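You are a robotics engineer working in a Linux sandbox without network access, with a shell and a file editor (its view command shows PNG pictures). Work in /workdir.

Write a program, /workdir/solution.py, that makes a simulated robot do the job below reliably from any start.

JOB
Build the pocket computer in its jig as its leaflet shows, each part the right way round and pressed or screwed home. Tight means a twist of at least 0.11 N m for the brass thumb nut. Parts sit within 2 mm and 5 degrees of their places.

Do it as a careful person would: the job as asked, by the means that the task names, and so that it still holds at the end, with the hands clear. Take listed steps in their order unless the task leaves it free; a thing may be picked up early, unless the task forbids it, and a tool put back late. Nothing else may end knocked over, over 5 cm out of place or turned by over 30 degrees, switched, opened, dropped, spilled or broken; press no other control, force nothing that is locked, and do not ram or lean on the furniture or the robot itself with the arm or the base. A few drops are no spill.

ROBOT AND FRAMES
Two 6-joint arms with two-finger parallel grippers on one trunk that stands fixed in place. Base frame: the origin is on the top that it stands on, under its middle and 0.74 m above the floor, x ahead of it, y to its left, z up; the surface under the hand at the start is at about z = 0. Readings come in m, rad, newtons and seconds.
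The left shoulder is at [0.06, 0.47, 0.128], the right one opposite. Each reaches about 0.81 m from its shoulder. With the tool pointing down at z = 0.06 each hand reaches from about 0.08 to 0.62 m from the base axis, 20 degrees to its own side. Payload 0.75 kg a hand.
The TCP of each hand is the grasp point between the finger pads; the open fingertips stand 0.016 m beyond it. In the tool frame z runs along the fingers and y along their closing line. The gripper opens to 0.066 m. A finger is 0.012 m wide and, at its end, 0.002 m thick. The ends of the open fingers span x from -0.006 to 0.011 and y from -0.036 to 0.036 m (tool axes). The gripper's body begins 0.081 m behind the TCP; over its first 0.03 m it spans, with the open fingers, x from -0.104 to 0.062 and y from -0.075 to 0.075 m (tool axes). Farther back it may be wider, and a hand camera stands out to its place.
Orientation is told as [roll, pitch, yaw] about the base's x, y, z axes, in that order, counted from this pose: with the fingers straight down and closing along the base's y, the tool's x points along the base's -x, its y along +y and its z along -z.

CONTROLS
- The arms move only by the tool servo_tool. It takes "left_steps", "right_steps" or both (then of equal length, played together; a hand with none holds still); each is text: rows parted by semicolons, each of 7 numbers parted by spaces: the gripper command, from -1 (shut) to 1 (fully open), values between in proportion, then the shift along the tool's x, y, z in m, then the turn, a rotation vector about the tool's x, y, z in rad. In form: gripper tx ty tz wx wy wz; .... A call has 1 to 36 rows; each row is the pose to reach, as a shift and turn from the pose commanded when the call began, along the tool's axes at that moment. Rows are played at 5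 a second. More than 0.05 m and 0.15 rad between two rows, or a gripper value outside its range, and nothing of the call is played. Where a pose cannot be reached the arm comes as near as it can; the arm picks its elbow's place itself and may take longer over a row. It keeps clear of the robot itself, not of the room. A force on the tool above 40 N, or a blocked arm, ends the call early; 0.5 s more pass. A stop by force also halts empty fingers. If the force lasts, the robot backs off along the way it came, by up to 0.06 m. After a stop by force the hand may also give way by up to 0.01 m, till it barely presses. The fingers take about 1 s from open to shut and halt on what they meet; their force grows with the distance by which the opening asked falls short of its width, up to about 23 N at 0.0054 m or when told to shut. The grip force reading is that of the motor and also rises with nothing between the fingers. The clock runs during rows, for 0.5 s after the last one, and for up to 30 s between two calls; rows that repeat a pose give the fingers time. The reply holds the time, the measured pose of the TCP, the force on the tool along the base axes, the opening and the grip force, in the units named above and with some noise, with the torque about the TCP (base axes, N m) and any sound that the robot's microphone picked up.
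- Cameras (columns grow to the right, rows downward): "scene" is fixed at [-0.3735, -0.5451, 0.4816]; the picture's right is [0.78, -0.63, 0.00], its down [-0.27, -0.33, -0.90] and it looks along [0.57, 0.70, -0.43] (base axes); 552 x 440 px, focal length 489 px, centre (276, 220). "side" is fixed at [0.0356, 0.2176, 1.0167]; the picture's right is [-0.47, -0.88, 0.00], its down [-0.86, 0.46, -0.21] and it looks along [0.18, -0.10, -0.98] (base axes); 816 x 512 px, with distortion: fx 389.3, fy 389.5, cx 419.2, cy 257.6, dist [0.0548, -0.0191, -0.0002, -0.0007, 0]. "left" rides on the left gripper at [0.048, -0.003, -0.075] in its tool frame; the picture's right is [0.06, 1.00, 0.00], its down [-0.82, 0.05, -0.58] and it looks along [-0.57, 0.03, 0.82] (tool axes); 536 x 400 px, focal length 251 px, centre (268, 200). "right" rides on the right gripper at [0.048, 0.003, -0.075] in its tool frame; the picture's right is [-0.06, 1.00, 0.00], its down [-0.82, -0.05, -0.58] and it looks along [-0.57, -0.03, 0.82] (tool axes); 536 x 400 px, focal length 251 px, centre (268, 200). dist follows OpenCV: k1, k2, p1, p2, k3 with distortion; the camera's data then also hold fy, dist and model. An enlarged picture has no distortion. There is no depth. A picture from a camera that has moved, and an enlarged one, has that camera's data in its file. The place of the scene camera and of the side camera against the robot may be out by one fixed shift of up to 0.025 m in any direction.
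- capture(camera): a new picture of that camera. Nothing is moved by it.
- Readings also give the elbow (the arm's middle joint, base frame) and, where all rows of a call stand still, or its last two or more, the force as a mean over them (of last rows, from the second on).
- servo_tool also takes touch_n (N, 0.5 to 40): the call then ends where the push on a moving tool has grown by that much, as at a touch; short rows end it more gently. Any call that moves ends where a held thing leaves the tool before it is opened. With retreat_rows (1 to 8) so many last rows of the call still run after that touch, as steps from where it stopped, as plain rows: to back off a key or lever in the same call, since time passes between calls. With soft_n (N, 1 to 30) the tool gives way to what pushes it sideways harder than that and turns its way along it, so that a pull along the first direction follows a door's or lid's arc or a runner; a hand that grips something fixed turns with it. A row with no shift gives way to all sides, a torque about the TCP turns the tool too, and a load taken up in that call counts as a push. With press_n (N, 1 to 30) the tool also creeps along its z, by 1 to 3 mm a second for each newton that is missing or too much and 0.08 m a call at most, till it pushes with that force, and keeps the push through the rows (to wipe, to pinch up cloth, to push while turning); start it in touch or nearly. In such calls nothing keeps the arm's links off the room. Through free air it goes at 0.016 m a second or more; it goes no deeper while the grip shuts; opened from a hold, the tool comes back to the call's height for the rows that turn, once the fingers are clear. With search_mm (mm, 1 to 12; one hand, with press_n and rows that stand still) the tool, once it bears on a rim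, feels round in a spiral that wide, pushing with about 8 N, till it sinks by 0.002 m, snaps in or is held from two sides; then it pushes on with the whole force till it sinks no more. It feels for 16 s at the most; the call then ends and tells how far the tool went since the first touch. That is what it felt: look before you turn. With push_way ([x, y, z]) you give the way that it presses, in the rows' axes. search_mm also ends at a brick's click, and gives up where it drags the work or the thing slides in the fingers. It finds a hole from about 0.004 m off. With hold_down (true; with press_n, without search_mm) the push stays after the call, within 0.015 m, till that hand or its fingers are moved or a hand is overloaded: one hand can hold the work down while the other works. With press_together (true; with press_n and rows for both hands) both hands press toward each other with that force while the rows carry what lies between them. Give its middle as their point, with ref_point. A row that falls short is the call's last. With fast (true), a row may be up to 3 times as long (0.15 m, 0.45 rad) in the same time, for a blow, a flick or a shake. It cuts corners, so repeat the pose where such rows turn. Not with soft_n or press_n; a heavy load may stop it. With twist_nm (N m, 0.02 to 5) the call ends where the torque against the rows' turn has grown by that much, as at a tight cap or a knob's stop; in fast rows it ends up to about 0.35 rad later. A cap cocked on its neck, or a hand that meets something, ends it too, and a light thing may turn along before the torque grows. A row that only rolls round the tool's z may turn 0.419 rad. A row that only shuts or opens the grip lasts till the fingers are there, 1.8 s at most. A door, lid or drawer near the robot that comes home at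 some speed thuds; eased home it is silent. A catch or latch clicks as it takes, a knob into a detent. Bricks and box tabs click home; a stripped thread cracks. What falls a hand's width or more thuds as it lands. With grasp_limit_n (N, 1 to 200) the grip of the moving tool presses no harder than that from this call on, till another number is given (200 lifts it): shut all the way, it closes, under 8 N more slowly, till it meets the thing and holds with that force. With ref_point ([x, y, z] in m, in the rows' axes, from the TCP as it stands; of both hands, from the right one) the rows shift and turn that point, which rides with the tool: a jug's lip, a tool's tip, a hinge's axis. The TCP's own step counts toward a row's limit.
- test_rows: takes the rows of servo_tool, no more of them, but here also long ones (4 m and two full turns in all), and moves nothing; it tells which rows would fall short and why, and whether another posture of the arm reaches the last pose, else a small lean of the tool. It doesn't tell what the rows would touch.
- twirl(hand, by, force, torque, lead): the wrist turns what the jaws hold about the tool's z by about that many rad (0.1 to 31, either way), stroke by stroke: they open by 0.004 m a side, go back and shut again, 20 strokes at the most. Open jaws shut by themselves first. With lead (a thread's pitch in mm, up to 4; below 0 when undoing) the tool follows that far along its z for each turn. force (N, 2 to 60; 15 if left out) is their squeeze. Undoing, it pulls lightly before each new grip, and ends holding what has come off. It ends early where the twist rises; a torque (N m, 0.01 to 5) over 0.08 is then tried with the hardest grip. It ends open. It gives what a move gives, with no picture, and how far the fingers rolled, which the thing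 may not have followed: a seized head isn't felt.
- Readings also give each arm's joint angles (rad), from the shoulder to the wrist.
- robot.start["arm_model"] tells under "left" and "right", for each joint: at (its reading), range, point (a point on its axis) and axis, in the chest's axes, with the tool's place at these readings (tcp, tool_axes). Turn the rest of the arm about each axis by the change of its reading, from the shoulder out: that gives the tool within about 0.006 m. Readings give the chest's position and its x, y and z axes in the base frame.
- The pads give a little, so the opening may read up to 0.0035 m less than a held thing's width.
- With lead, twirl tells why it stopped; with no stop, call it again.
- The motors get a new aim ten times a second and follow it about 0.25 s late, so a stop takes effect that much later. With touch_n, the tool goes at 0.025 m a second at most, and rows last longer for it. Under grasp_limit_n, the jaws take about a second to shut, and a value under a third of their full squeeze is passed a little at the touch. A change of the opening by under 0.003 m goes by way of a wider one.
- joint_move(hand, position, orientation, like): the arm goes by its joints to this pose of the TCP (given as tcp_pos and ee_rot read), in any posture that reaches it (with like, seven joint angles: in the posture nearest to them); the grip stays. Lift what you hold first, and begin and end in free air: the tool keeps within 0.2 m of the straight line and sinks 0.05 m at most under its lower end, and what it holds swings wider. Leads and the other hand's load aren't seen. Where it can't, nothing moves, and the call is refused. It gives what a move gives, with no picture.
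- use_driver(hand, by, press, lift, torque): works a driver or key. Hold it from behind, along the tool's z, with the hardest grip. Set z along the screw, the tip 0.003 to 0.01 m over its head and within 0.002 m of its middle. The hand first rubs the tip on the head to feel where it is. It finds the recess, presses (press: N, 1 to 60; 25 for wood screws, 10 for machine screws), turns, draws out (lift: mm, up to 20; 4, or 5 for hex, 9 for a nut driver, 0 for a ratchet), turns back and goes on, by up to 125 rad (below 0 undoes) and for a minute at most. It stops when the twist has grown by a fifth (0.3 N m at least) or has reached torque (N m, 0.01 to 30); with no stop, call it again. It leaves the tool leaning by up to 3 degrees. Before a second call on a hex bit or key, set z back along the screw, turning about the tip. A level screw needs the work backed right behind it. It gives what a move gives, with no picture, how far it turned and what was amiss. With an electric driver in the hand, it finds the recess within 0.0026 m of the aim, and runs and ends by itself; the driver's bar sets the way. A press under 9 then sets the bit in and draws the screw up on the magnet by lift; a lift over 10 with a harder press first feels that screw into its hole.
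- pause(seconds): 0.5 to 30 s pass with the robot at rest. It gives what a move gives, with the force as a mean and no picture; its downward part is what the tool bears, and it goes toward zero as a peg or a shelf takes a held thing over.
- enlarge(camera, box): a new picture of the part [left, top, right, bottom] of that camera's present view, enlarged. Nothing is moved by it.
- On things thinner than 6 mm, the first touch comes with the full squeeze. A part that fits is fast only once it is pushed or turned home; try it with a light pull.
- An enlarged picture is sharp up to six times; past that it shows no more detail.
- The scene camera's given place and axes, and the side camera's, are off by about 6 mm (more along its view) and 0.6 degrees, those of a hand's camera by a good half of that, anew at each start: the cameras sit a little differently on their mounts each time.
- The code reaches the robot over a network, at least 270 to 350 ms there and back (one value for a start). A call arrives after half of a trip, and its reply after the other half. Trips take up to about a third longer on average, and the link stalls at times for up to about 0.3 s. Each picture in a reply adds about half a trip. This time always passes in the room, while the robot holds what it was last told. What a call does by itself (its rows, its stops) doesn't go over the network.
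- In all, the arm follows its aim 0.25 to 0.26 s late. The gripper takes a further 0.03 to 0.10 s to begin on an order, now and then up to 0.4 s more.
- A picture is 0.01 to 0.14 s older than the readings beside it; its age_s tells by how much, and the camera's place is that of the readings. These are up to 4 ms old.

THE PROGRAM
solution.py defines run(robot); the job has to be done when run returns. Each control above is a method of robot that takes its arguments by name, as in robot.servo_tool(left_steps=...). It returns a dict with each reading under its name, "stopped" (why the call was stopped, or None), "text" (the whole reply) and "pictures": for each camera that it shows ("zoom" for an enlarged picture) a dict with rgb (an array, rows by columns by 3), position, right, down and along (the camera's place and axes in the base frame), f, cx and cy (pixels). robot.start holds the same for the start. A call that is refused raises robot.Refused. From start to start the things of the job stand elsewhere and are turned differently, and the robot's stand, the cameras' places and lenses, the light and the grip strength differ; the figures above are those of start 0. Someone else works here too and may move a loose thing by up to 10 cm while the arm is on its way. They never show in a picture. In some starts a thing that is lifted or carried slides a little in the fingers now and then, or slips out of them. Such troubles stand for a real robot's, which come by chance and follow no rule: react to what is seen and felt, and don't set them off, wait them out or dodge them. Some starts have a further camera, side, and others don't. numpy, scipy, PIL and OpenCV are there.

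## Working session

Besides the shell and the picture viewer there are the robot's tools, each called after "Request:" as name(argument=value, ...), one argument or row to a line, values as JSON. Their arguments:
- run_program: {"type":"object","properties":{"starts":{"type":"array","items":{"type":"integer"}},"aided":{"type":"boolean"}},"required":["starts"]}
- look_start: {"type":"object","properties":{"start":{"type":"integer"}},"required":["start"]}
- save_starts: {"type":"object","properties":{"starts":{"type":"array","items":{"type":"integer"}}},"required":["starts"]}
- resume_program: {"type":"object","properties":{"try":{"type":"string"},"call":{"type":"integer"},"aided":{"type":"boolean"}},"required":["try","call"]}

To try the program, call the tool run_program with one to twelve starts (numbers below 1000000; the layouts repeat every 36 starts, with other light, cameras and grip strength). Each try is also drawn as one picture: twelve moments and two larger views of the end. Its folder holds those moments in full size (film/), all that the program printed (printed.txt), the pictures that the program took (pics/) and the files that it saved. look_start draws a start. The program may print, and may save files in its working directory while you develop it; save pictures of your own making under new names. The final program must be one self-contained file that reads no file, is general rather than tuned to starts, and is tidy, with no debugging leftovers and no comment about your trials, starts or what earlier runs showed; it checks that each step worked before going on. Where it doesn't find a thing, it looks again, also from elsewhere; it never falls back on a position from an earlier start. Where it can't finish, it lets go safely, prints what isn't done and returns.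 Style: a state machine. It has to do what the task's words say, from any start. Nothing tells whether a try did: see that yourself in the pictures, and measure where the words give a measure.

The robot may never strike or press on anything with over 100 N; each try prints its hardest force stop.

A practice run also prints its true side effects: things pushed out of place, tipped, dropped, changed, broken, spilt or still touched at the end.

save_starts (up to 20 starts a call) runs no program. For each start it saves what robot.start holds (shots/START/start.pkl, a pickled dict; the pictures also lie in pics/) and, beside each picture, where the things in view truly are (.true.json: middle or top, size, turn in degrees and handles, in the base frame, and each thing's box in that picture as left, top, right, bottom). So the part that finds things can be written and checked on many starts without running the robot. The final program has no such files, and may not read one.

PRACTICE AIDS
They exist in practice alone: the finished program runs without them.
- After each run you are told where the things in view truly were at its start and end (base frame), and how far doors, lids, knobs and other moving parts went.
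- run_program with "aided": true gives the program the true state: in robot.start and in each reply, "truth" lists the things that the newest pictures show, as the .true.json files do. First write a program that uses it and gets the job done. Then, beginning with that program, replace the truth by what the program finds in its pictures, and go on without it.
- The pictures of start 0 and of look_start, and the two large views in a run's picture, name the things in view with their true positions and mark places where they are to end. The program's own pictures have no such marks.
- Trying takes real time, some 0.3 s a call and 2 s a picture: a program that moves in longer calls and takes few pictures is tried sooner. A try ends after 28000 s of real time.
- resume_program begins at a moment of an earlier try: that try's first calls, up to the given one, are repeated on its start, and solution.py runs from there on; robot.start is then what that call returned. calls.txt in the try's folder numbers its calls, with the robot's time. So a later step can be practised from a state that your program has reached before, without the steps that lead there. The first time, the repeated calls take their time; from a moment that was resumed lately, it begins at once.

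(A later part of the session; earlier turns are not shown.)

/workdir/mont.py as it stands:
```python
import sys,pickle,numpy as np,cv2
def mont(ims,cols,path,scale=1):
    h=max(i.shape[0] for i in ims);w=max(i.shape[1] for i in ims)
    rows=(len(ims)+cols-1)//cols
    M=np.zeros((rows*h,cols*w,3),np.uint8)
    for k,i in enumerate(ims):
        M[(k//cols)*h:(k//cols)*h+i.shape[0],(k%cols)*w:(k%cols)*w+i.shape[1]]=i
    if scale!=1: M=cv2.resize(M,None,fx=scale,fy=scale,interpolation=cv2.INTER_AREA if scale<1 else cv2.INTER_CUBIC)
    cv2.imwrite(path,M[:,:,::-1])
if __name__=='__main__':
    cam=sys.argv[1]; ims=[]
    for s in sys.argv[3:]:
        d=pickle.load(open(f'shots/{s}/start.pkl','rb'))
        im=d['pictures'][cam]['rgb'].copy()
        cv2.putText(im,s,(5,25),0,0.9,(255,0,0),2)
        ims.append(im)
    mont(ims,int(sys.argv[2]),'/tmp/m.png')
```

```bash
cd /workdir && sed -n 457,500p runs/021_start25/out.txt | cut -c1-260; grep -h "gripped brass" runs/02[01]_*/out.txt | cut -c1-140
```

```text
#438 STATE State.PLAN brass thumb nut 
#438 plan right 0 0.00 False [ 123.81 -171.3    -0.  ] [247.79 -50.77  31.9 ] 
#441 jig [0.00 s0.87 n763 l0.00 v0.00 f0.0] [ 0.16  0.33  0.27  0.4  -0.15 -0.3 ]  o180
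#441 base back shell [0.00 s0.87 n765 l0.00 v0.00 f0.0] [ 0.01  0.01 -0.   -0.    0.   -0.07]  o181
#441 STATE State.TAKE brass thumb nut 
#443 follow brass thumb nut [0.84 s0.74 n38 l0.96 v1.00 f1.0] [ 1.09  1.75 -0.03 -0.01 -0.04 -0.  ]  o182
#445 follow brass thumb nut [0.73 s0.55 n58 l0.97 v1.00 f1.0] [ 0.23  0.22 -0.07  0.06  0.09 -0.  ]  o183
#447 push 4 [-0.76  1.5  -0.38 -0.05  0.03  0.17] F[0. 0. 6.] Mz -0.04 w25.3 
#448 push 7 [-0.86  1.6  -0.38  0.06  0.15 -0.23] F[-0. -3. 10.] Mz -0.09 w25.3 
#449 felt 0.49 0.43 
#450 follow brass thumb nut [0.66 s0.45 n64 l0.97 v1.00 f1.0] [-0.71 -0.3  -0.04  0.01  0.02 -0.  ]  o184
#450 take miss [-0.57  2.13  0.2   0.02  0.23 -0.15] 
#452 push 4 [-0.54 -0.12 -4.81  0.19  0.3  -0.24] F[-0. -1.  2.] Mz -0.03 w25.3 
#453 push 4 [-0.05  0.6  -3.31  0.07  0.42 -0.01] F[1. 1. 3.] Mz 0.13 w25.3 
#454 push 4 [ 0.05 -0.49 -1.01  0.59  0.47 -0.07] F[-1. -0.  2.] Mz -0.02 w25.3 
#455 push 4 [ 0.04  0.02  0.09  0.47  0.47 -0.01] F[-1. -1.  7.] Mz -0.01 w25.0 
#456 push 4 [0.14 0.02 0.09 0.47 0.19 0.05] F[ 0. -4. 11.] Mz 0.07 w25.0 
#457 push 7 [0.14 0.22 0.09 0.47 0.19 0.05] F[-0. -1. 14.] Mz -0.02 w24.6 
#458 felt 0.13 0.52 
#459 follow brass thumb nut [0.69 s0.48 n64 l0.97 v1.00 f1.0] [ 0.34  0.05 -0.   -0.    0.02  0.  ]  o185
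#459 take miss [1.02 1.2  0.14 0.18 0.24 0.06] 
#460 closed 0.00 
#460 SETBACK the fingers did not close on the brass thumb nut 
#460 STATE State.RECOVER brass thumb nut 
#460 truth [('humb nut', [0.245, 0.062, 0.037], [0.032, 0.043], -160.0, 0), ('humb nut', [0.167, -0.168, 0.007], [-0.003, 0.017], 6.0, 90)] 
#464 STATE State.FIND brass thumb nut 
#466 discover brass thumb nut [0.52 s0.41 n27 l0.66 v1.00 f1.0] [ 168.44 -172.35   -0.74]  o186
#466 discover brass thumb nut [0.46 s0.32 n25 l0.65 v1.00 f1.0] [ 166.96 -172.41    2.2 ]  o187
#468 discover brass thumb nut [0.51 s0.44 n16 l0.59 v1.00 f1.0] [ 173.34 -173.      0.12]  o188
#468 discover brass thumb nut [0.50 s0.40 n15 l0.61 v1.00 f1.0] [ 172.39 -172.33    2.1 ]  o189
#471 discover brass thumb nut [0.58 s0.45 n22 l0.73 v1.00 f1.0] [ 167.36 -168.37    0.35]  o190
#471 discover brass thumb nut [0.59 s0.48 n23 l0.73 v1.00 f1.0] [ 167.47 -168.61    0.57]  o191
#471 STATE State.SURVEY brass thumb nut 
#520 discover screen unit [0.97 s1.00 n108 l0.94 v0.65 f1.0] [346.29 224.48  -1.26]  o192
#520 discover keyboard unit [0.95 s0.99 n216 l0.91 v0.78 f1.0] [ 376.   -315.49    2.3 ]  o193
#520 discover brass thumb nut [0.73 s0.75 n16 l0.72 v1.00 f1.0] [ 166.87 -173.12    2.42]  o194
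#520 STATE State.PLAN brass thumb nut 
#520 plan right 0 0.00 False [ 166.87 -173.12    2.42] [247.74 -50.78  31.9 ] 
#522 jig [0.00 s0.90 n748 l0.00 v0.00 f0.0] [ 0.35  0.58 -0.25  0.45 -0.13 -0.22]  o195
#522 base back shell [0.00 s0.90 n727 l0.00 v0.00 f0.0] [-0.01 -0.01 -0.   -0.    0.   -0.04]  o196
#522 STATE State.TAKE brass thumb nut 
#524 follow brass thumb nut [0.51 s0.35 n37 l0.74 v1.00 f1.0] [ 1.92  2.89 -0.01 -0.01 -0.01 -0.  ]  o197
#524 SETBACK the brass thumb nut is not where it was 
#524 STATE State.RECOVER brass thumb nut 
#385 gripped brass thumb nut [0.81 s0.69 n328 l0.94 v0.98 f1.0] [ 1.58 -0.05 -0.52  0.01  0.12  0.  ]  o183
#449 gripped brass thumb nut [0.69 s0.52 n311 l0.92 v0.98 f1.0] [ 0.25 -1.52 -0.63  0.18  0.52 -0.  ]  o206
#385 gripped brass thumb nut [0.79 s0.65 n309 l0.95 v0.98 f1.0] [ 0.22 -1.5  -0.54  0.09  0.21  0.  ]  o186
#533 gripped brass thumb nut [0.81 s0.69 n314 l0.95 v0.98 f1.0] [-0.24 -0.52 -0.92  0.    0.52 -0.  ]  o219
#343 gripped brass thumb nut [0.75 s0.60 n348 l0.95 v0.98 f1.0] [-0.35 -0.36 -0.58  0.07  0.22  0.  ]  o160
#480 gripped brass thumb nut [0.79 s0.65 n349 l0.95 v0.98 f1.0] [ 0.25 -0.76 -0.69 -0.12  0.38 -0.  ]  o198
#425 gripped brass thumb nut [0.81 s0.72 n366 l0.91 v0.99 f1.0] [ 0.59  0.07 -0.79  0.05  0.11  0.  ]  o205
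#458 gripped brass thumb nut [0.80 s0.69 n350 l0.92 v0.99 f1.0] [ 0.15  0.11 -1.   -0.    0.51  0.  ]  o213
#552 gripped brass thumb nut [0.79 s0.67 n318 l0.93 v0.97 f1.0] [ 0.3  -0.01 -1.14 -0.03  0.97  0.  ]  o250
#365 gripped brass thumb nut [0.81 s0.71 n320 l0.92 v0.98 f1.0] [ 1.13 -0.88 -0.67 -0.13  0.37 -0.  ]  o158
#398 gripped brass thumb nut [0.81 s0.70 n315 l0.93 v0.98 f1.0] [ 0.72  0.87 -0.56 -0.02  0.39  0.  ]  o166
#459 gripped brass thumb nut [0.69 s0.51 n311 l0.94 v0.97 f1.0] [ 0.22 -1.05 -0.61  0.22  0.49 -0.  ]  o185
#594 gripped brass thumb nut [0.79 s0.68 n318 l0.92 v0.98 f1.0] [ 0.56  0.63 -0.61 -0.04  0.26  0.  ]  o217
#361 gripped brass thumb nut [0.77 s0.62 n377 l0.94 v0.98 f1.0] [-0.06 -0.94 -0.98  0.12  0.24  0.  ]  o159
#510 gripped brass thumb nut [0.82 s0.70 n406 l0.95 v0.99 f1.0] [ 0.23 -0.94 -0.82  0.15  0.12  0.  ]  o194
#326 gripped brass thumb nut [0.81 s0.69 n383 l0.94 v1.00 f1.0] [ 0.53 -0.   -0.91 -0.16  0.23 -0.  ]  o157
#476 gripped brass thumb nut [0.79 s0.66 n352 l0.96 v0.98 f1.0] [ 0.65 -1.5  -0.55  0.01  0.14 -0.  ]  o192
#324 gripped brass thumb nut [0.86 s0.75 n387 l0.98 v0.99 f1.0] [-0.7  -0.39 -0.36  0.05 -0.    0.  ]  o151
#491 gripped brass thumb nut [0.88 s0.79 n427 l0.97 v1.00 f1.0] [-0.06 -0.34 -0.39 -0.13  0.05  0.  ]  o184
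#357 gripped brass thumb nut [0.85 s0.76 n364 l0.95 v0.99 f1.0] [-0.08 -0.49 -0.48 -0.22 -0.23 -0.  ]  o165
#527 gripped brass thumb nut [0.74 s0.61 n377 l0.89 v0.99 f1.0] [-0.25  2.12 -0.67  0.14 -0.24 -0.  ]  o214
#359 gripped brass thumb nut [0.85 s0.76 n331 l0.94 v0.98 f1.0] [ 0.27 -0.9  -0.3  -0.46  0.32 -0.  ]  o160
#513 gripped brass thumb nut [0.88 s0.83 n332 l0.93 v0.98 f1.0] [ 0.49 -1.32 -0.37 -0.25  0.42 -0.  ]  o193
#308 gripped brass thumb nut [0.87 s0.79 n382 l0.97 v1.00 f1.0] [-0.18 -0.84 -0.59 -0.08  0.33  0.  ]  o141
#444 gripped brass thumb nut [0.87 s0.83 n330 l0.92 v0.98 f1.0] [ 0.72  1.25 -0.69 -0.07  0.38  0.  ]  o173
#387 gripped brass thumb nut [0.83 s0.72 n410 l0.96 v1.00 f1.0] [ 0.33 -0.06 -0.44 -0.02  0.11 -0.  ]  o182
#520 gripped brass thumb nut [0.82 s0.70 n417 l0.96 v1.00 f1.0] [-0.09 -0.82 -0.37 -0.2   0.03 -0.  ]  o211
#311 gripped brass thumb nut [0.88 s0.79 n368 l0.98 v1.00 f1.0] [ 0.06 -0.28 -0.53  0.   -0.13  0.  ]  o140
#488 gripped brass thumb nut [0.86 s0.77 n386 l0.96 v1.00 f1.0] [ 0.54 -0.87 -0.46 -0.06 -0.01 -0.  ]  o176
#381 gripped brass thumb nut [0.94 s0.93 n365 l0.95 v0.99 f1.0] [ 0.66 -0.29 -0.53  0.13  0.42  0.  ]  o195
#523 gripped brass thumb nut [0.85 s0.77 n400 l0.95 v1.00 f1.0] [-0.71  0.17 -0.49  0.08  0.04  0.  ]  o227
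#351 gripped brass thumb nut [0.82 s0.70 n384 l0.97 v1.00 f1.0] [-0.03 -0.06 -0.73  0.04  0.27 -0.  ]  o162
#484 gripped brass thumb nut [0.89 s0.83 n389 l0.97 v1.00 f1.0] [-0.19  0.68 -0.68  0.33  0.39  0.  ]  o195
#320 gripped brass thumb nut [0.87 s0.78 n414 l0.98 v1.00 f1.0] [ 0.41 -0.45 -0.85 -0.06  0.45  0.  ]  o152
#326 gripped brass thumb nut [0.87 s0.77 n342 l0.98 v0.98 f1.0] [ 2.03  1.2  -0.97 -0.13  0.88 -0.  ]  o158
#483 gripped brass thumb nut [0.89 s0.87 n340 l0.91 v0.98 f1.0] [ 0.63 -0.9  -0.59 -0.13  0.23 -0.  ]  o208
```

```bash
cd /workdir && cat dev/harness.py; cat dev/lg.py; cat dev/n1.py; cat ovm.py
```

```text
"""dev only: logging, overlays, checkpoints"""
import copy,sys,os,pickle,time,glob,traceback
from base import Log
from job import *
from tools import draw,save
np.set_printoptions(precision=2,suppress=True,linewidth=200)
class H:
    out=None; robot=None; B=None; n=0; pics=True; ck=(State.PLAN,State.INSERT,State.SCREW,State.RECOVER)
def fmt(w):
    if isinstance(w,Arm):
        r=w.reply; return f"F{np.array(r.get(w.hand+'_mean force',r[w.hand+'_force'])).round(0)} Mz {r[w.hand+'_moment'][2]} w{w.opening/MM:.1f}"
    if isinstance(w,Fit): return f"[{getattr(w,'score',0):.2f} s{w.support:.2f} n{w.count} l{getattr(w,'like',0):.2f} v{getattr(w,'shown',0):.2f} f{getattr(w,'facing',0):.1f}]"
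    if isinstance(w,(float,np.floating)): return f'{w:.2f}'
    return str(w)
def note(*words):
    words=list(words); tag=''
    if len(words)>2 and isinstance(words[-2],View):
        what=words.pop(); view=words.pop()
        if H.pics:
            if isinstance(what,Part): f=[w for w in words if isinstance(w,Fit)][-1]; what=(what.shape,f.place,H.B.scenery(view,what))
            H.n+=1; tag=f' o{H.n:03d}'; os.makedirs('ov',exist_ok=True)
            cv2.imwrite(f'ov/{H.n:03d}.jpg',draw(view,[what[:2]],2,what[2])[:,:,::-1],[1,88])
    if words[0]=='STATE' and words[1] in H.ck: checkpoint(words[1])
    print(f'#{len(H.robot.log)-1+H.base}',*map(fmt,words),tag,file=H.out,flush=True)
def say(arm,tag=''):
    r=arm.reply; h=arm.hand
    note(tag,'F',np.array(r.get(h+'_mean force',r[h+'_force'])),'M',np.array(r[h+'_moment']),'w',arm.opening/MM,'|',r['stopped'],'|',extra(r))
def extra(r):
    return ' / '.join(l for l in r['text'].split('\n') if l and not l.startswith(('left_','right_','time_s','chest')))
def truth(name=None):
    for c in H.robot.log[::-1]:
        T=c[2].get('truth')
        if T: break
    else: return
    if isinstance(T,dict): T=T.get('things',T)
    note('truth',[(t['name'][-8:],t["centre"],t["foot_top_z"],t["yaw"],t['tilt']) for t in T if t['name']==name])
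def checkpoint(state):
    B=H.B; views=B.views
    for a in B.arms: a.robot=None
    os.makedirs('ck',exist_ok=True); n=len(H.robot.log)-1+H.base
    if views and getattr(H,'saved',None) is not views:
        H.saved=views; H.vfile=os.path.abspath(f'ck/views{n}.pkl'); 
        small=[]
        for v in views:
            w=copy.copy(v); w.rgb=v.rgb.astype(np.float16); w.image=None; small.append(w)
        pickle.dump(small,open(H.vfile,'wb'))
    B.views=getattr(H,'vfile',None); cls=B.__class__; B.__class__=Job
    pickle.dump((n,state,B),open(f'ck/{n}.pkl','wb'))
    B.views=views; B.__class__=cls
    for a in B.arms: a.robot=H.robot
def play(robot,cls=Job,prepare=None):
    """fresh start, or the state checkpointed at the moment resumed"""
    H.robot=robot=Log(robot); H.out=open('out.txt','w'); H.base=0
    for m in list(sys.modules.values()):
        if getattr(m,'note',None) is not None and '/workdir/dev' in (getattr(m,'__file__','') or '') and m.__name__!='harness': m.note=note
    try:
        if not os.path.exists('/workdir/resume.txt'): B,state=cls(robot),State.CALIBRATE
        else:
            H.base,state,B=pickle.load(open(open('/workdir/resume.txt').read().strip(),'rb'))
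            B.__class__=cls; H.vfile=B.views; B.views=H.saved=pickle.load(open(B.views,'rb'))
            for v in B.views: v.rgb=v.rgb.astype(np.float32); v.image=v.rgb@OPPONENT.T
            for a in B.arms: a.robot=robot; a.__dict__.setdefault('clicked',False); a.__dict__.setdefault('catches',0)
            for p,q in zip([B.shell]+B.parts,kit()):
                for k,v in q.__dict__.items():
                    if k not in('place','doubt','built_in','base'): setattr(p,k,v)
            B.rebuild()
            for a in B.arms:
                q=a.posture; a.read(robot.start)
                if abs(q-a.posture).max()>.03: a.command=None; note('resume mismatch',a.hand,q,a.posture)
        H.B=B
        if prepare: state=prepare(B,state) or state
        B.run(state)
    except Exception: note(traceback.format_exc()); print('CRASH')
    finally: note('END cpu',time.process_time()); H.robot.save(); H.out.close()
import pickle,sys
def extra(r): return ' / '.join(l for l in r.get('text','').split('\n') if l and not l.startswith(('left_','right_','time_s','chest')) and 'joints allow' not in l)
if __name__=='__main__':
    L=pickle.load(open(f'/workdir/runs/{sys.argv[1]}/log.pkl','rb'))
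    for n in map(int,sys.argv[2:]):
        c=L[n]; h='left' if 'left' in str(c[1]) else 'right'
        print(n,c[0],h,c[2].get(h+'_joint angles'),c[2].get(h+'_tcp_pos'),c[2].get(h+'_ee_rot'),c[2].get('refused',''),extra(c[2])[:400])
import pickle,sys,numpy as np
L=pickle.load(open(f'/workdir/runs/{sys.argv[1]}/log.pkl','rb'))
for n in range(int(sys.argv[2]),int(sys.argv[3])+1):
    c=L[n]; h='left' if 'left' in str(c[1]) else 'right'
    if c[0] in('capture','enlarge'): print(n,'cap'); continue
    r=c[2]; a=c[1]; rows=a.get(h+'_steps','').split(';')
    print(n,h[0],len(rows),rows[-1].split(' ')[0][:5],a.get('grasp_limit_n',''),'q',r.get(h+'_joint angles'),'p',np.round(np.array(r.get(h+'_tcp_pos'))*1e3,1),'w',r[h+'_grip_width'],'gf',r[h+'_grasp_force'],'F',r[h+'_force'],(r['stopped'] or '')[:60])
import sys,cv2,glob
from mont import mont
d=sys.argv[1]; cols=int(sys.argv[2]); sc=float(sys.argv[3]); ims=[]
for a in sys.argv[4:]:
    n,*c=a.split(':'); im=cv2.imread(f'/workdir/runs/{d}/ov/{int(n):03d}.jpg')[:,:,::-1].copy()
    if c: im=im[100:560,250:820].copy()
    cv2.putText(im,n,(5,25),0,.9,(255,0,0),2); ims.append(im)
mont(ims,cols,'/tmp/m.png',sc)
```

```bash
cd /workdir && python ovm.py 021_start25 3 0.8 183:c 184:c 185:c; python dev/n1.py 021_start25 444 461; ls runs/021_start25/pics | sed -n 1,3p; ls runs/021_start25/pics | wc -l
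```

```text
444 r 7 -0.24  q [1.363, 0.077, 0.0, 2.204, -0.002, 0.873, 1.356] p [ 123.7 -169.4   27.2] w 0.0253 gf 0.2 F [0.8, -0.7, -1.7] 
445 cap
446 r 4 -0.24  q [1.363, 0.108, 0.0, 2.217, 0.007, 0.82, 1.351] p [ 123.  -166.6   14.8] w 0.0253 gf 0.0 F [0.9, 4.8, -2.9] 
447 r 3 -0.24  q [1.363, 0.108, 0.0, 2.217, 0.002, 0.82, 1.354] p [ 123.8 -166.7   14.6] w 0.0253 gf 0.0 F [0.8, -0.1, 8.1] 
448 r 3 -0.24  q [1.361, 0.112, 0.0, 2.213, 0.003, 0.824, 1.346] p [ 123.9 -166.6   14.6] w 0.0253 gf 0.2 F [0.3, -2.2, 10.3] 
449 r 3 -0.24  q [1.361, 0.112, 0.0, 2.213, 0.007, 0.822, 1.344] p [ 123.4 -166.2   14.7] w 0.0253 gf 0.0 F [-1.4, 1.5, -2.5] 
450 cap
451 r 4 -0.24  q [1.361, 0.089, 0.0, 2.213, 0.009, 0.834, 1.349] p [ 123.  -166.1   21.6] w 0.0253 gf 0.1 F [-1.1, 0.8, -0.7] 
452 r 3 -0.24  q [1.361, 0.094, 0.0, 2.213, 0.007, 0.841, 1.342] p [ 122.9 -168.6   19.5] w 0.0253 gf 0.0 F [0.7, -1.2, 1.2] 
453 r 3 -0.24  q [1.361, 0.099, 0.0, 2.215, 0.01, 0.834, 1.342] p [ 122.4 -167.9   18. ] w 0.0253 gf 0.2 F [0.8, 1.2, 3.2] 
454 r 3 -0.24  q [1.361, 0.106, 0.0, 2.215, 0.01, 0.836, 1.342] p [ 122.3 -169.    15.7] w 0.0253 gf 0.1 F [-1.1, -0.5, 1.5] 
455 r 3 -0.24  q [1.361, 0.11, 0.0, 2.215, 0.01, 0.831, 1.342] p [ 122.3 -168.5   14.6] w 0.025 gf 0.1 F [0.4, -1.7, 8.0] 
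456 r 3 -0.24  q [1.367, 0.11, 0.0, 2.215, 0.003, 0.831, 1.353] p [ 122.2 -168.5   14.6] w 0.025 gf 0.1 F [-0.5, -4.0, 11.1] 
457 r 3 -0.24  q [1.367, 0.11, 0.0, 2.215, 0.003, 0.831, 1.353] p [ 122.2 -168.3   14.6] w 0.0246 gf 0.1 F [0.1, -1.6, 13.5] 
458 r 3 -0.24  q [1.367, 0.108, 0.0, 2.215, 0.007, 0.826, 1.351] p [ 121.9 -167.3   14.8] w 0.0253 gf 0.0 F [-0.3, 4.6, -2.4] 
459 cap
460 r 2 -1.00 200 q [1.367, 0.108, 0.0, 2.217, 0.007, 0.826, 1.351] p [ 121.8 -167.5   14.9] w 0.0 gf 23.7 F [1.2, 3.2, -1.6] 
461 r 1   q [1.367, 0.108, 0.0, 2.217, 0.007, 0.826, 1.351] p [ 121.8 -167.6   14.9] w 0.0 gf 22.9 F [0.8, 2.4, -1.8] 
000_left.json
000_left.png
000_right.json
512
```

View /tmp/m.png

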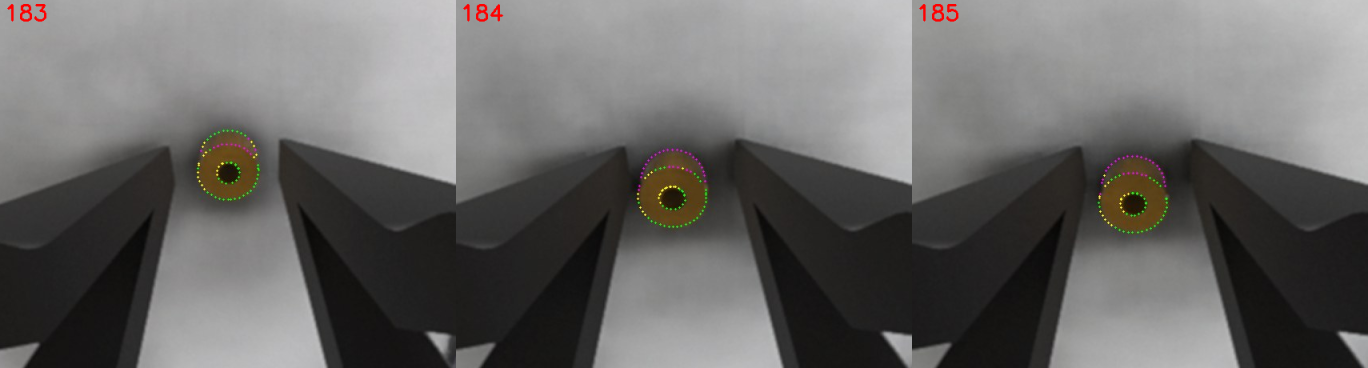

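```bash
cd /workdir && for r in runs/019_* runs/020_* runs/021_*; do echo -n "$(basename $r): "; grep -E "stroke|State.SCREW|plan (left|right)" $r/out.txt | awk '/plan/{h=substr($3,1,1)} /SCREW/{printf " | %s ",h} /stroke stopped/{ w=""; for(i=1;i<=NF;i++) if($i ~ /^w[0-9]/) w=$i; t=($0 ~ /torque/)?"T":"S"; printf "%s%s(%s,%s) ", ($4=="True")?"H":"l", t,$5,w; next} /stroke/{printf "%s ", ($3=="True")?"H":"l"}'; echo; done
```

```text
019_start11:  | r l l  | r l l  | l l l l l l l H HT(-0.90,w13.0) HT(-2.34,w13.1) 
019_start14:  | r l l l l l l H HT(-0.86,w11.8) HT(-1.61,w11.7) HT(-1.53,w10.2) HS(-2.01,w0.0) HT(-2.11,w12.0)  | r l l l l l l H HT(-1.22,w12.3) HT(-1.61,w11.8) HT(-1.99,w12.5) 
019_start21:  | r l l l l l l H HT(-1.53,w12.9) HT(-2.30,w12.9)  | r l l l l l l H HT(-0.91,w13.3) HT(-2.51,w12.9) 
019_start29:  | l l l l l l l H HT(-2.03,w12.9) HT(-0.40,w12.9)  | r l l l l l l H HT(-1.33,w12.2) HT(-2.19,w12.9) 
019_start5:  | r l l l l l l H HT(-2.20,w13.0) HT(-1.69,w13.1)  | r l l l l l l H HT(-1.47,w12.8) HT(-2.22,w12.8) 
019_start7:  | r l l l l l l H HT(-2.22,w13.1) HT(-2.27,w12.8)  | r l l l l l l H HT(-1.13,w12.8) HT(-2.58,w13.1) 
019_start8:  | r l l l l l l H H HT(-2.27,w12.8) HT(-2.23,w12.8)  | r l l l l l l H HT(-1.24,w12.1) HT(-2.21,w12.8) 
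019_start9:  | r l l l l l l H HT(-2.12,w12.2) HT(-2.04,w12.1)  | r l l l l l l HT(2.58,w13.0) HS(-1.20,w0.0) HT(-1.49,w10.1) HS(-1.02,w0.0) HT(-2.00,w10.6) HT(-1.22,w11.0) 
020_start10: 
020_start11:  | l l l l l l l H HT(-1.50,w10.4) HT(-1.35,w11.7) HT(-1.30,w11.7)  | r l l l l l l H HT(-2.19,w13.3) HT(-1.98,w13.3) 
020_start18:  | l l l l l l l H HT(0.44,w11.8) HT(-2.60,w12.9)  | r l l l l l l H HT(0.39,w12.9) HT(-1.18,w11.8) 
020_start3:  | l l l l l l l H HT(-2.05,w13.0) HT(-0.14,w13.0) 
020_start31:  | l l l l l l l H HT(-1.30,w11.7) HT(-1.95,w11.7)  | l l l l l l l H HT(-1.31,w11.7) HT(-1.65,w12.4) 
020_start32: 
020_start5:  | l l l l l l l H HT(-1.24,w11.7) HT(-1.92,w11.7)  | r l l l l l l H HT(-1.04,w11.7) HT(-1.03,w11.7) 
020_start6:  | l l l l l l l H HT(0.64,w11.8) HT(0.71,w11.8)  | r l l l l l l H HT(-1.00,w9.3) HT(-1.35,w11.8) HT(-1.38,w10.9) HT(-1.37,w11.2) 
021_start12:  | l l l l l l l H HT(-1.24,w5.0) HS(-1.81,w0.0) HT(-1.87,w10.3) HT(-1.76,w0.0) HT(-1.69,w10.5)  | r l l l l l l H HT(-1.70,w12.7) HT(-2.40,w12.9) 
021_start15:  | l l l l l l l H HT(-2.17,w13.0) HT(-2.20,w13.0)  | r l l l l l l H HT(-1.76,w12.6) HT(-2.14,w12.2) 
021_start17:  | l l l l l l l H HT(-1.30,w13.0) HT(-1.37,w10.6) HT(-1.85,w11.0) HT(-2.61,w12.6)  | r l l l l l l H HT(-2.05,w13.2) HT(-2.11,w12.8) 
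021_start19:  | l l l l l l l H HT(-0.64,w13.2) HT(-2.25,w12.9)  | r l l l l l l H HT(-1.60,w12.9) HT(-2.34,w12.9) 
021_start20:  | l l l l l l l HT(2.39,w12.6) HT(-2.18,w12.3)  | r l l l l l l H HT(-1.84,w12.9) HT(-2.55,w12.9) 
021_start22:  | l l l l l l l H HT(-0.03,w13.0) HT(-1.51,w9.7) HT(-0.40,w7.2) HT(-1.52,w10.1) HT(-2.32,w13.0)  | r l l l l l l H HT(-1.41,w13.0) HT(-1.98,w13.0) 
021_start23:  | l l l l l l l H HT(-1.16,w12.7) HS(-0.21,w0.0) HT(-0.30,w12.7)  | r l l l l l l H HT(-1.34,w12.7) HT(-2.33,w12.7) 
021_start24:  | l l l l l l l H HT(-1.62,w12.9) HT(-2.41,w12.9)  | r l l l l l l H HT(-0.35,w11.8) HT(-1.82,w11.8) 
021_start25:  | l l l l l l l H HT(-1.87,w12.8) HT(-2.60,w12.8) 
021_start26:  | l l l l l l l H HT(-1.56,w12.8) HT(-2.29,w13.0)  | r l l l l l l H HT(-1.18,w13.0) HT(0.52,w11.6) 
```

```bash
cd /workdir && cat dev/planner.py; cat dev/d9.py | head -30
```

```text
from seeing import *

# ---------------------------------------------------------------------------- choosing hand and hold

CARRY_HEIGHT = 0.06
RELAY_COST = 2.5


class Move:
    """One hand's way of taking a part to its seat or, as a relay, to a spot on the bench."""

    def __init__(self, arm, hold, source, target, cost, relay=False):
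        self.arm, self.hold, self.source, self.target, self.cost, self.relay = arm, hold, source, target, cost, relay


def affordable(options):
    """The options whose first item, the cost, is finite; the cheapest first."""
    return sorted((option for option in options if option[0] < math.inf), key=lambda option: option[0])


def finger_points(opening):
    """Points on the outside of both fingers, in the tool's frame."""
    return np.array([(x, side * (opening / MM / 2 + y), 16 - h) for side in SIDES for h in (0, 4, 8, 14, 20, 28, 40)
                     for x in (-1.3 - 0.35 * h, 3.7, 8.7 + 0.19 * h) for y in (0, 1.7 + 0.465 * h)]) * MM


class Planner(Lookout):

    def reach_cost(self, arm, hold, place):
        """How awkward it is for an arm to hold a part at a place and to lift it from there."""
        tool = place @ hold.tool
        posture = arm.solve(tool)
        above = None if posture is None else arm.solve(raised(tool, CARRY_HEIGHT + 0.015 - place[2, 3]))
        if above is None or max(abs(posture[5]), abs(above[5])) > 2.9:
            return math.inf
        room = min(self.clearance(arm, each, hold.opening) for each in (posture, above))
        if room < -0.004:
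            return math.inf
        return (max(0.02 - room, 0) / 0.008) ** 2 + (max(0.8 - above[ELBOW], 0) / 0.25) ** 2

    def crowd_cost(self, part, hold, place):
        """How near the open fingers come to the part's neighbours."""
        points = apply(place @ hold.tool, finger_points(hold.opening))
        gap = min(shape.distance(apply(inv(at), points), 0.005) for shape, at in self.bodies(part))
        return ((0.005 - gap) / 0.002) ** 2

    def take_cost(self, arm, part, hold, place):
        cost = self.reach_cost(arm, hold, place)
        return cost + self.crowd_cost(part, hold, place) if cost < math.inf else cost

    def seat_of(self, part):
        return self.jig.place @ part.home()

    def takes(self, part, arm, hold, place):
        """The cheapest way of taking a part that lies at a place with a hold: its cost and the part's pose."""
        return min(((self.take_cost(arm, part, hold, place @ twist), place @ twist) for twist in part.turns()),
                   key=lambda option: option[0])

    def on_stud(self, part):
        misfit = inv(self.seat_of(part)) @ part.place
        return part.fastening == THREAD and norm(misfit[:2, 3]) < 0.007 and misfit[2, 3] > -0.01

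    def plan(self, part, views):
        """The next move of a part: to its seat, or else to a free spot from which it can go there."""
        seat = self.seat_of(part)
        endings = affordable((hold.cost + self.reach_cost(arm, hold, seat), arm, hold)
                             for arm in self.arms for hold in part.holds if part.fastening != THREAD or not hold.tilt)
        if not endings:
            raise Setback(f"no hand can reach the seat of the {part.name}")
        if self.on_stud(part):
            _, arm, hold = min(endings, key=lambda option: option[0] - option[1].solve(seat @ option[2].tool)[ELBOW])
            return Move(arm, hold, seat, seat, 0.0)
        best = Move(None, None, None, None, math.inf)
        for cost, arm, hold in endings:
            if cost < best.cost:
                take, source = self.takes(part, arm, hold, part.place)
                if cost + take < best.cost:
                    best = Move(arm, hold, source, seat, cost + take)
        if best.cost > RELAY_COST + endings[0][0]:
            best = self.plan_relay(part, endings, views, best)
        if best.arm is None:
            raise Setback(f"no hand can take the {part.name}")
        return best

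    def plan_relay(self, part, endings, views, best):
        options = ((self.takes(part, arm, hold, part.place), arm, hold)
                   for arm in self.arms for hold in part.holds + part.spares)
        starts = affordable((cost + 0.3 * hold.cost + (hold in part.spares), arm, hold, source)
                            for (cost, source), arm, hold in options)[:6]
        if not starts:
            return best
        floor = RELAY_COST + starts[0][0] + endings[0][0]
        for spot_cost, spot in self.free_spots(part, views, starts[0][1], endings[0][1]):
            if floor + spot_cost > best.cost - 0.2:
                break
            first = min(((cost + self.take_cost(arm, part, hold, spot), arm, hold, source)
                         for cost, arm, hold, source in starts), key=lambda option: option[0])
            if first[0] < math.inf:
                second = min(cost + self.take_cost(arm, part, hold, spot) for cost, arm, hold in endings[:6])
                total = RELAY_COST + spot_cost + first[0] + second
                if total < best.cost:
                    best = Move(*first[1:], spot, total, relay=True)
        return best

    def free_spots(self, part, views, giver, taker, count=150):
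        """Poses on the bench where a part would lie clear of everything, those in easy reach first."""
        cell = 0.004
        x, y = np.meshgrid(*[np.arange(low, high, cell) for low, high in WORK_AREA.T])
        floor = np.dstack([x, y, np.zeros_like(x)])
        bare = np.zeros(x.shape, bool)
        for view in views:
            seen = apply(inv(view.place), floor)
            pixels = view.project(seen)
            shade = shades(sample(view.rgb, pixels))
            bare |= (view.shows(pixels) & (norm(seen, axis=2) < 1.35 * view.place[2, 3]) & (shade[..., 0] > 4.95)
                     & (norm(shade[..., 1:], axis=2) < 0.08))
        bare = bare.astype(np.uint8)
        for shape, place in self.bodies(part):
            outline = cv2.convexHull(np.rint((apply(place, shape.corners)[:, :2] - WORK_AREA[0]) / cell).astype(np.int32))
            cv2.fillConvexPoly(bare, outline, 0)
        bare[(x < 0.06) & (abs(y) < 0.15)] = 0
        room = cv2.distanceTransform(bare, cv2.DIST_L2, 5) * cell
        footprint = np.array([(a, b, 0) for a in np.linspace(part.shape.low[0], part.shape.high[0], 9)
                              for b in np.linspace(part.shape.low[1], part.shape.high[1], 7)])
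        centres = floor[::3, ::3][room[::3, ::3] > 0.015]
        stretch = np.max([norm(centres[:, :2] - arm.chain.points[0, :2], axis=1) for arm in (giver, taker)], 0)
        awkward = ((np.maximum(stretch - 0.52, 0) / 0.06) ** 2 + (np.maximum(0.15 - norm(centres, axis=1), 0) / 0.04) ** 2
                   + norm(centres - self.jig.place[:3, 3], axis=1))
        spots = []
        for yaw in np.arange(12) * 30 * DEG:
            points = centres[:, None] + apply(flat_pose(0, 0, 0, yaw), footprint)
            gap = sample(room, (points[..., :2] - WORK_AREA[0]) / cell)[..., 0].min(1)
            cost = (np.maximum(0.025 - gap, 0) / 0.012) ** 2 + awkward
            spots += [(c, flat_pose(*centre, yaw)) for c, centre in zip(cost[gap > 0.007], centres[gap > 0.007])]
        spots = affordable(spots)
        return [spots[rank] for rank in np.arange(count) ** 2 // 20 + np.arange(count) if rank < len(spots)]

from tools import *
from harness import *
import seeing; log=[]; seeing.note=lambda *a: log.append(a)
def loadck(d,n=None):
    n=n or min(int(os.path.basename(f)[:-4]) for f in glob.glob(d+'/ck/[0-9]*.pkl'))
    _,st,B=pickle.load(open(f'{d}/ck/{n}.pkl','rb')); B.views=pickle.load(open(B.views,'rb'))
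    for v in B.views: v.rgb=v.rgb.astype(np.float32); v.image=v.rgb@OPPONENT.T; v.close_ups=[]
    return B
if __name__=='__main__':
  for d in sorted(sum([glob.glob('/workdir/runs/'+g) for g in sys.argv[1:]],[])):
    B=loadck(d); old=[p.place for p in B.parts]; B.shell,*B.parts=kit(); B.rebuild(); log.clear(); B.take_stock()
    sc={}
    for l in log: sc.setdefault(l[1].split()[-1],[]).append(round(l[2].score,2))
    print(os.path.basename(d),[('-' if p.place is None else round(min(norm(p.place[:2,3]-o[:2,3]) for o in old if o is not None)/MM)) for p in B.parts],sc['speaker'],sc['nut'],sc['module'],flush=True)
```

```bash
cd /workdir && cp -r dev dev_021 && cat dev/ed.py && cat dev/geom.py | sed -n 10,74p && cat dev/sol_log.py && grep -h "SETBACK" runs/01[89]_*/out.txt runs/02[01]_*/out.txt | sed -E 's/^#[0-9]+ //' | sort | uniq -c | sort -rn | head -40
```

```text
def sub(f,*pairs):
    s=open(f).read()
    for a,b in zip(pairs[::2],pairs[1::2]):
        assert s.count(a)==1,(f,a,s.count(a))
        s=s.replace(a,b)
    open(f,'w').write(s)
def between(f,a,b,new):
    s=open(f).read(); i=s.index(a); j=s.index(b,i) if b else len(s); open(f,'w').write(s[:i]+new+s[j:])
MM = 1e-3
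DEG = math.pi / 180
UP = np.array([0.0, 0.0, 1.0])
TOOL_DOWN = np.diag([-1.0, 1.0, -1.0])
inv = np.linalg.inv
norm = np.linalg.norm


def turn(vector):
    return cv2.Rodrigues(np.asarray(vector, float))[0]


def turn_vector(rotation):
    return Rotation.from_matrix(rotation).as_rotvec()


def pose(rotation=None, position=(0, 0, 0)):
    result = np.eye(4)
    if rotation is not None:
        result[:3, :3] = rotation
    result[:3, 3] = position
    return result


def flat_pose(x, y, z=0.0, yaw=0.0):
    return pose(turn((0, 0, yaw)), (x, y, z))


def step_pose(step):
    """The pose for a shift and a rotation vector."""
    return pose(turn(step[3:]), step[:3])


def pose_step(transform):
    return np.r_[transform[:3, 3], turn_vector(transform[:3, :3])]


def offset(target, place):
    """The step from a target to a place, in mm and degrees."""
    return pose_step(inv(target) @ place) / np.repeat([MM, DEG], 3)


def apply(transform, points):
    return np.asarray(points, float) @ transform[:3, :3].T + transform[:3, 3]


def yaw_of(transform):
    return math.atan2(transform[1, 0], transform[0, 0])


def wrap(angle):
    return (angle + math.pi) % (2 * math.pi) - math.pi


def adjoint(transform):
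    """Carries a small step from the frame `transform` into the frame it is given in."""
    rotation, position = transform[:3, :3], transform[:3, 3]
    result = np.kron(np.eye(2), rotation)
    result[:3, 3:] = np.cross(position, rotation.T).T
    return result


def spread(shift_mm, turn_deg):
    """Covariance of a small step; each argument is one number or one for each axis."""
    return np.diag(np.r_[np.ones(3) * shift_mm * MM, np.ones(3) * turn_deg * DEG] ** 2)
import sys; sys.path.insert(0,'/workdir/dev')
from harness import *
class X(Job):
    def watch_work(self):
        r=super().watch_work(); truth(self.part.name); return r
    def inspect(self):
        try: super().inspect()
        finally: truth(self.part.name)
    def on_recover(self):
        if self.part: truth(self.part.name)
        return super().on_recover()
def run(robot): play(robot,X)
     14 SETBACK the work does not look as it should 
      9 SETBACK the left arm fell short of a pose 
      9 SETBACK the brass thumb nut is not where it was 
      8 SETBACK no hand can take the processor module 
      7 SETBACK the brass thumb nut was not found 
      6 SETBACK stopped in row 7 (right hand): the held thing left the tool; the commanded pose is now the measured one 
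      4 SETBACK the main board is not where it was 
      4 SETBACK the brass thumb nut has tipped in the fingers 
      3 SETBACK the fingers cannot be set round the nut 
      3 SETBACK stopped in row 7 (left hand): the held thing left the tool; the commanded pose is now the measured one 
      2 SETBACK the fingers did not come down beside the brass thumb nut 
      2 SETBACK the copper heat sink is not where it was 
      2 SETBACK stopped in row 18 (left hand): the held thing left the tool; the commanded pose is now the measured one 
      1 SETBACK the screen unit does not go into its seat 
      1 SETBACK the middle frame is not where it was 
      1 SETBACK the middle frame does not go into its seat 
      1 SETBACK the lithium cell is not where it was 
      1 SETBACK the jig was not found 
      1 SETBACK the fingers did not close on the brass thumb nut 
      1 SETBACK stopped in row 9 (right hand): the held thing left the tool; the commanded pose is now the measured one 
      1 SETBACK stopped in row 9 (left hand): the held thing left the tool; the commanded pose is now the measured one 
      1 SETBACK stopped in row 6 (left hand): the held thing left the tool; the commanded pose is now the measured one 
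      1 SETBACK stopped in row 3 (right hand): the held thing left the tool; the commanded pose is now the measured one 
      1 SETBACK stopped in row 23 (left hand): the held thing left the tool; the commanded pose is now the measured one 
      1 SETBACK stopped in row 22 (right hand): the held thing left the tool; the commanded pose is now the measured one 
      1 SETBACK stopped in row 15 (right hand): the held thing left the tool; the commanded pose is now the measured one 
      1 SETBACK stopped in row 13 (left hand): the held thing left the tool; the commanded pose is now the measured one 
      1 SETBACK stopped in row 10 (right hand): the held thing left the tool; the commanded pose is now the measured one 
      1 SETBACK stopped in row 10 (left hand): the held thing left the tool; the commanded pose is now the measured one 
```

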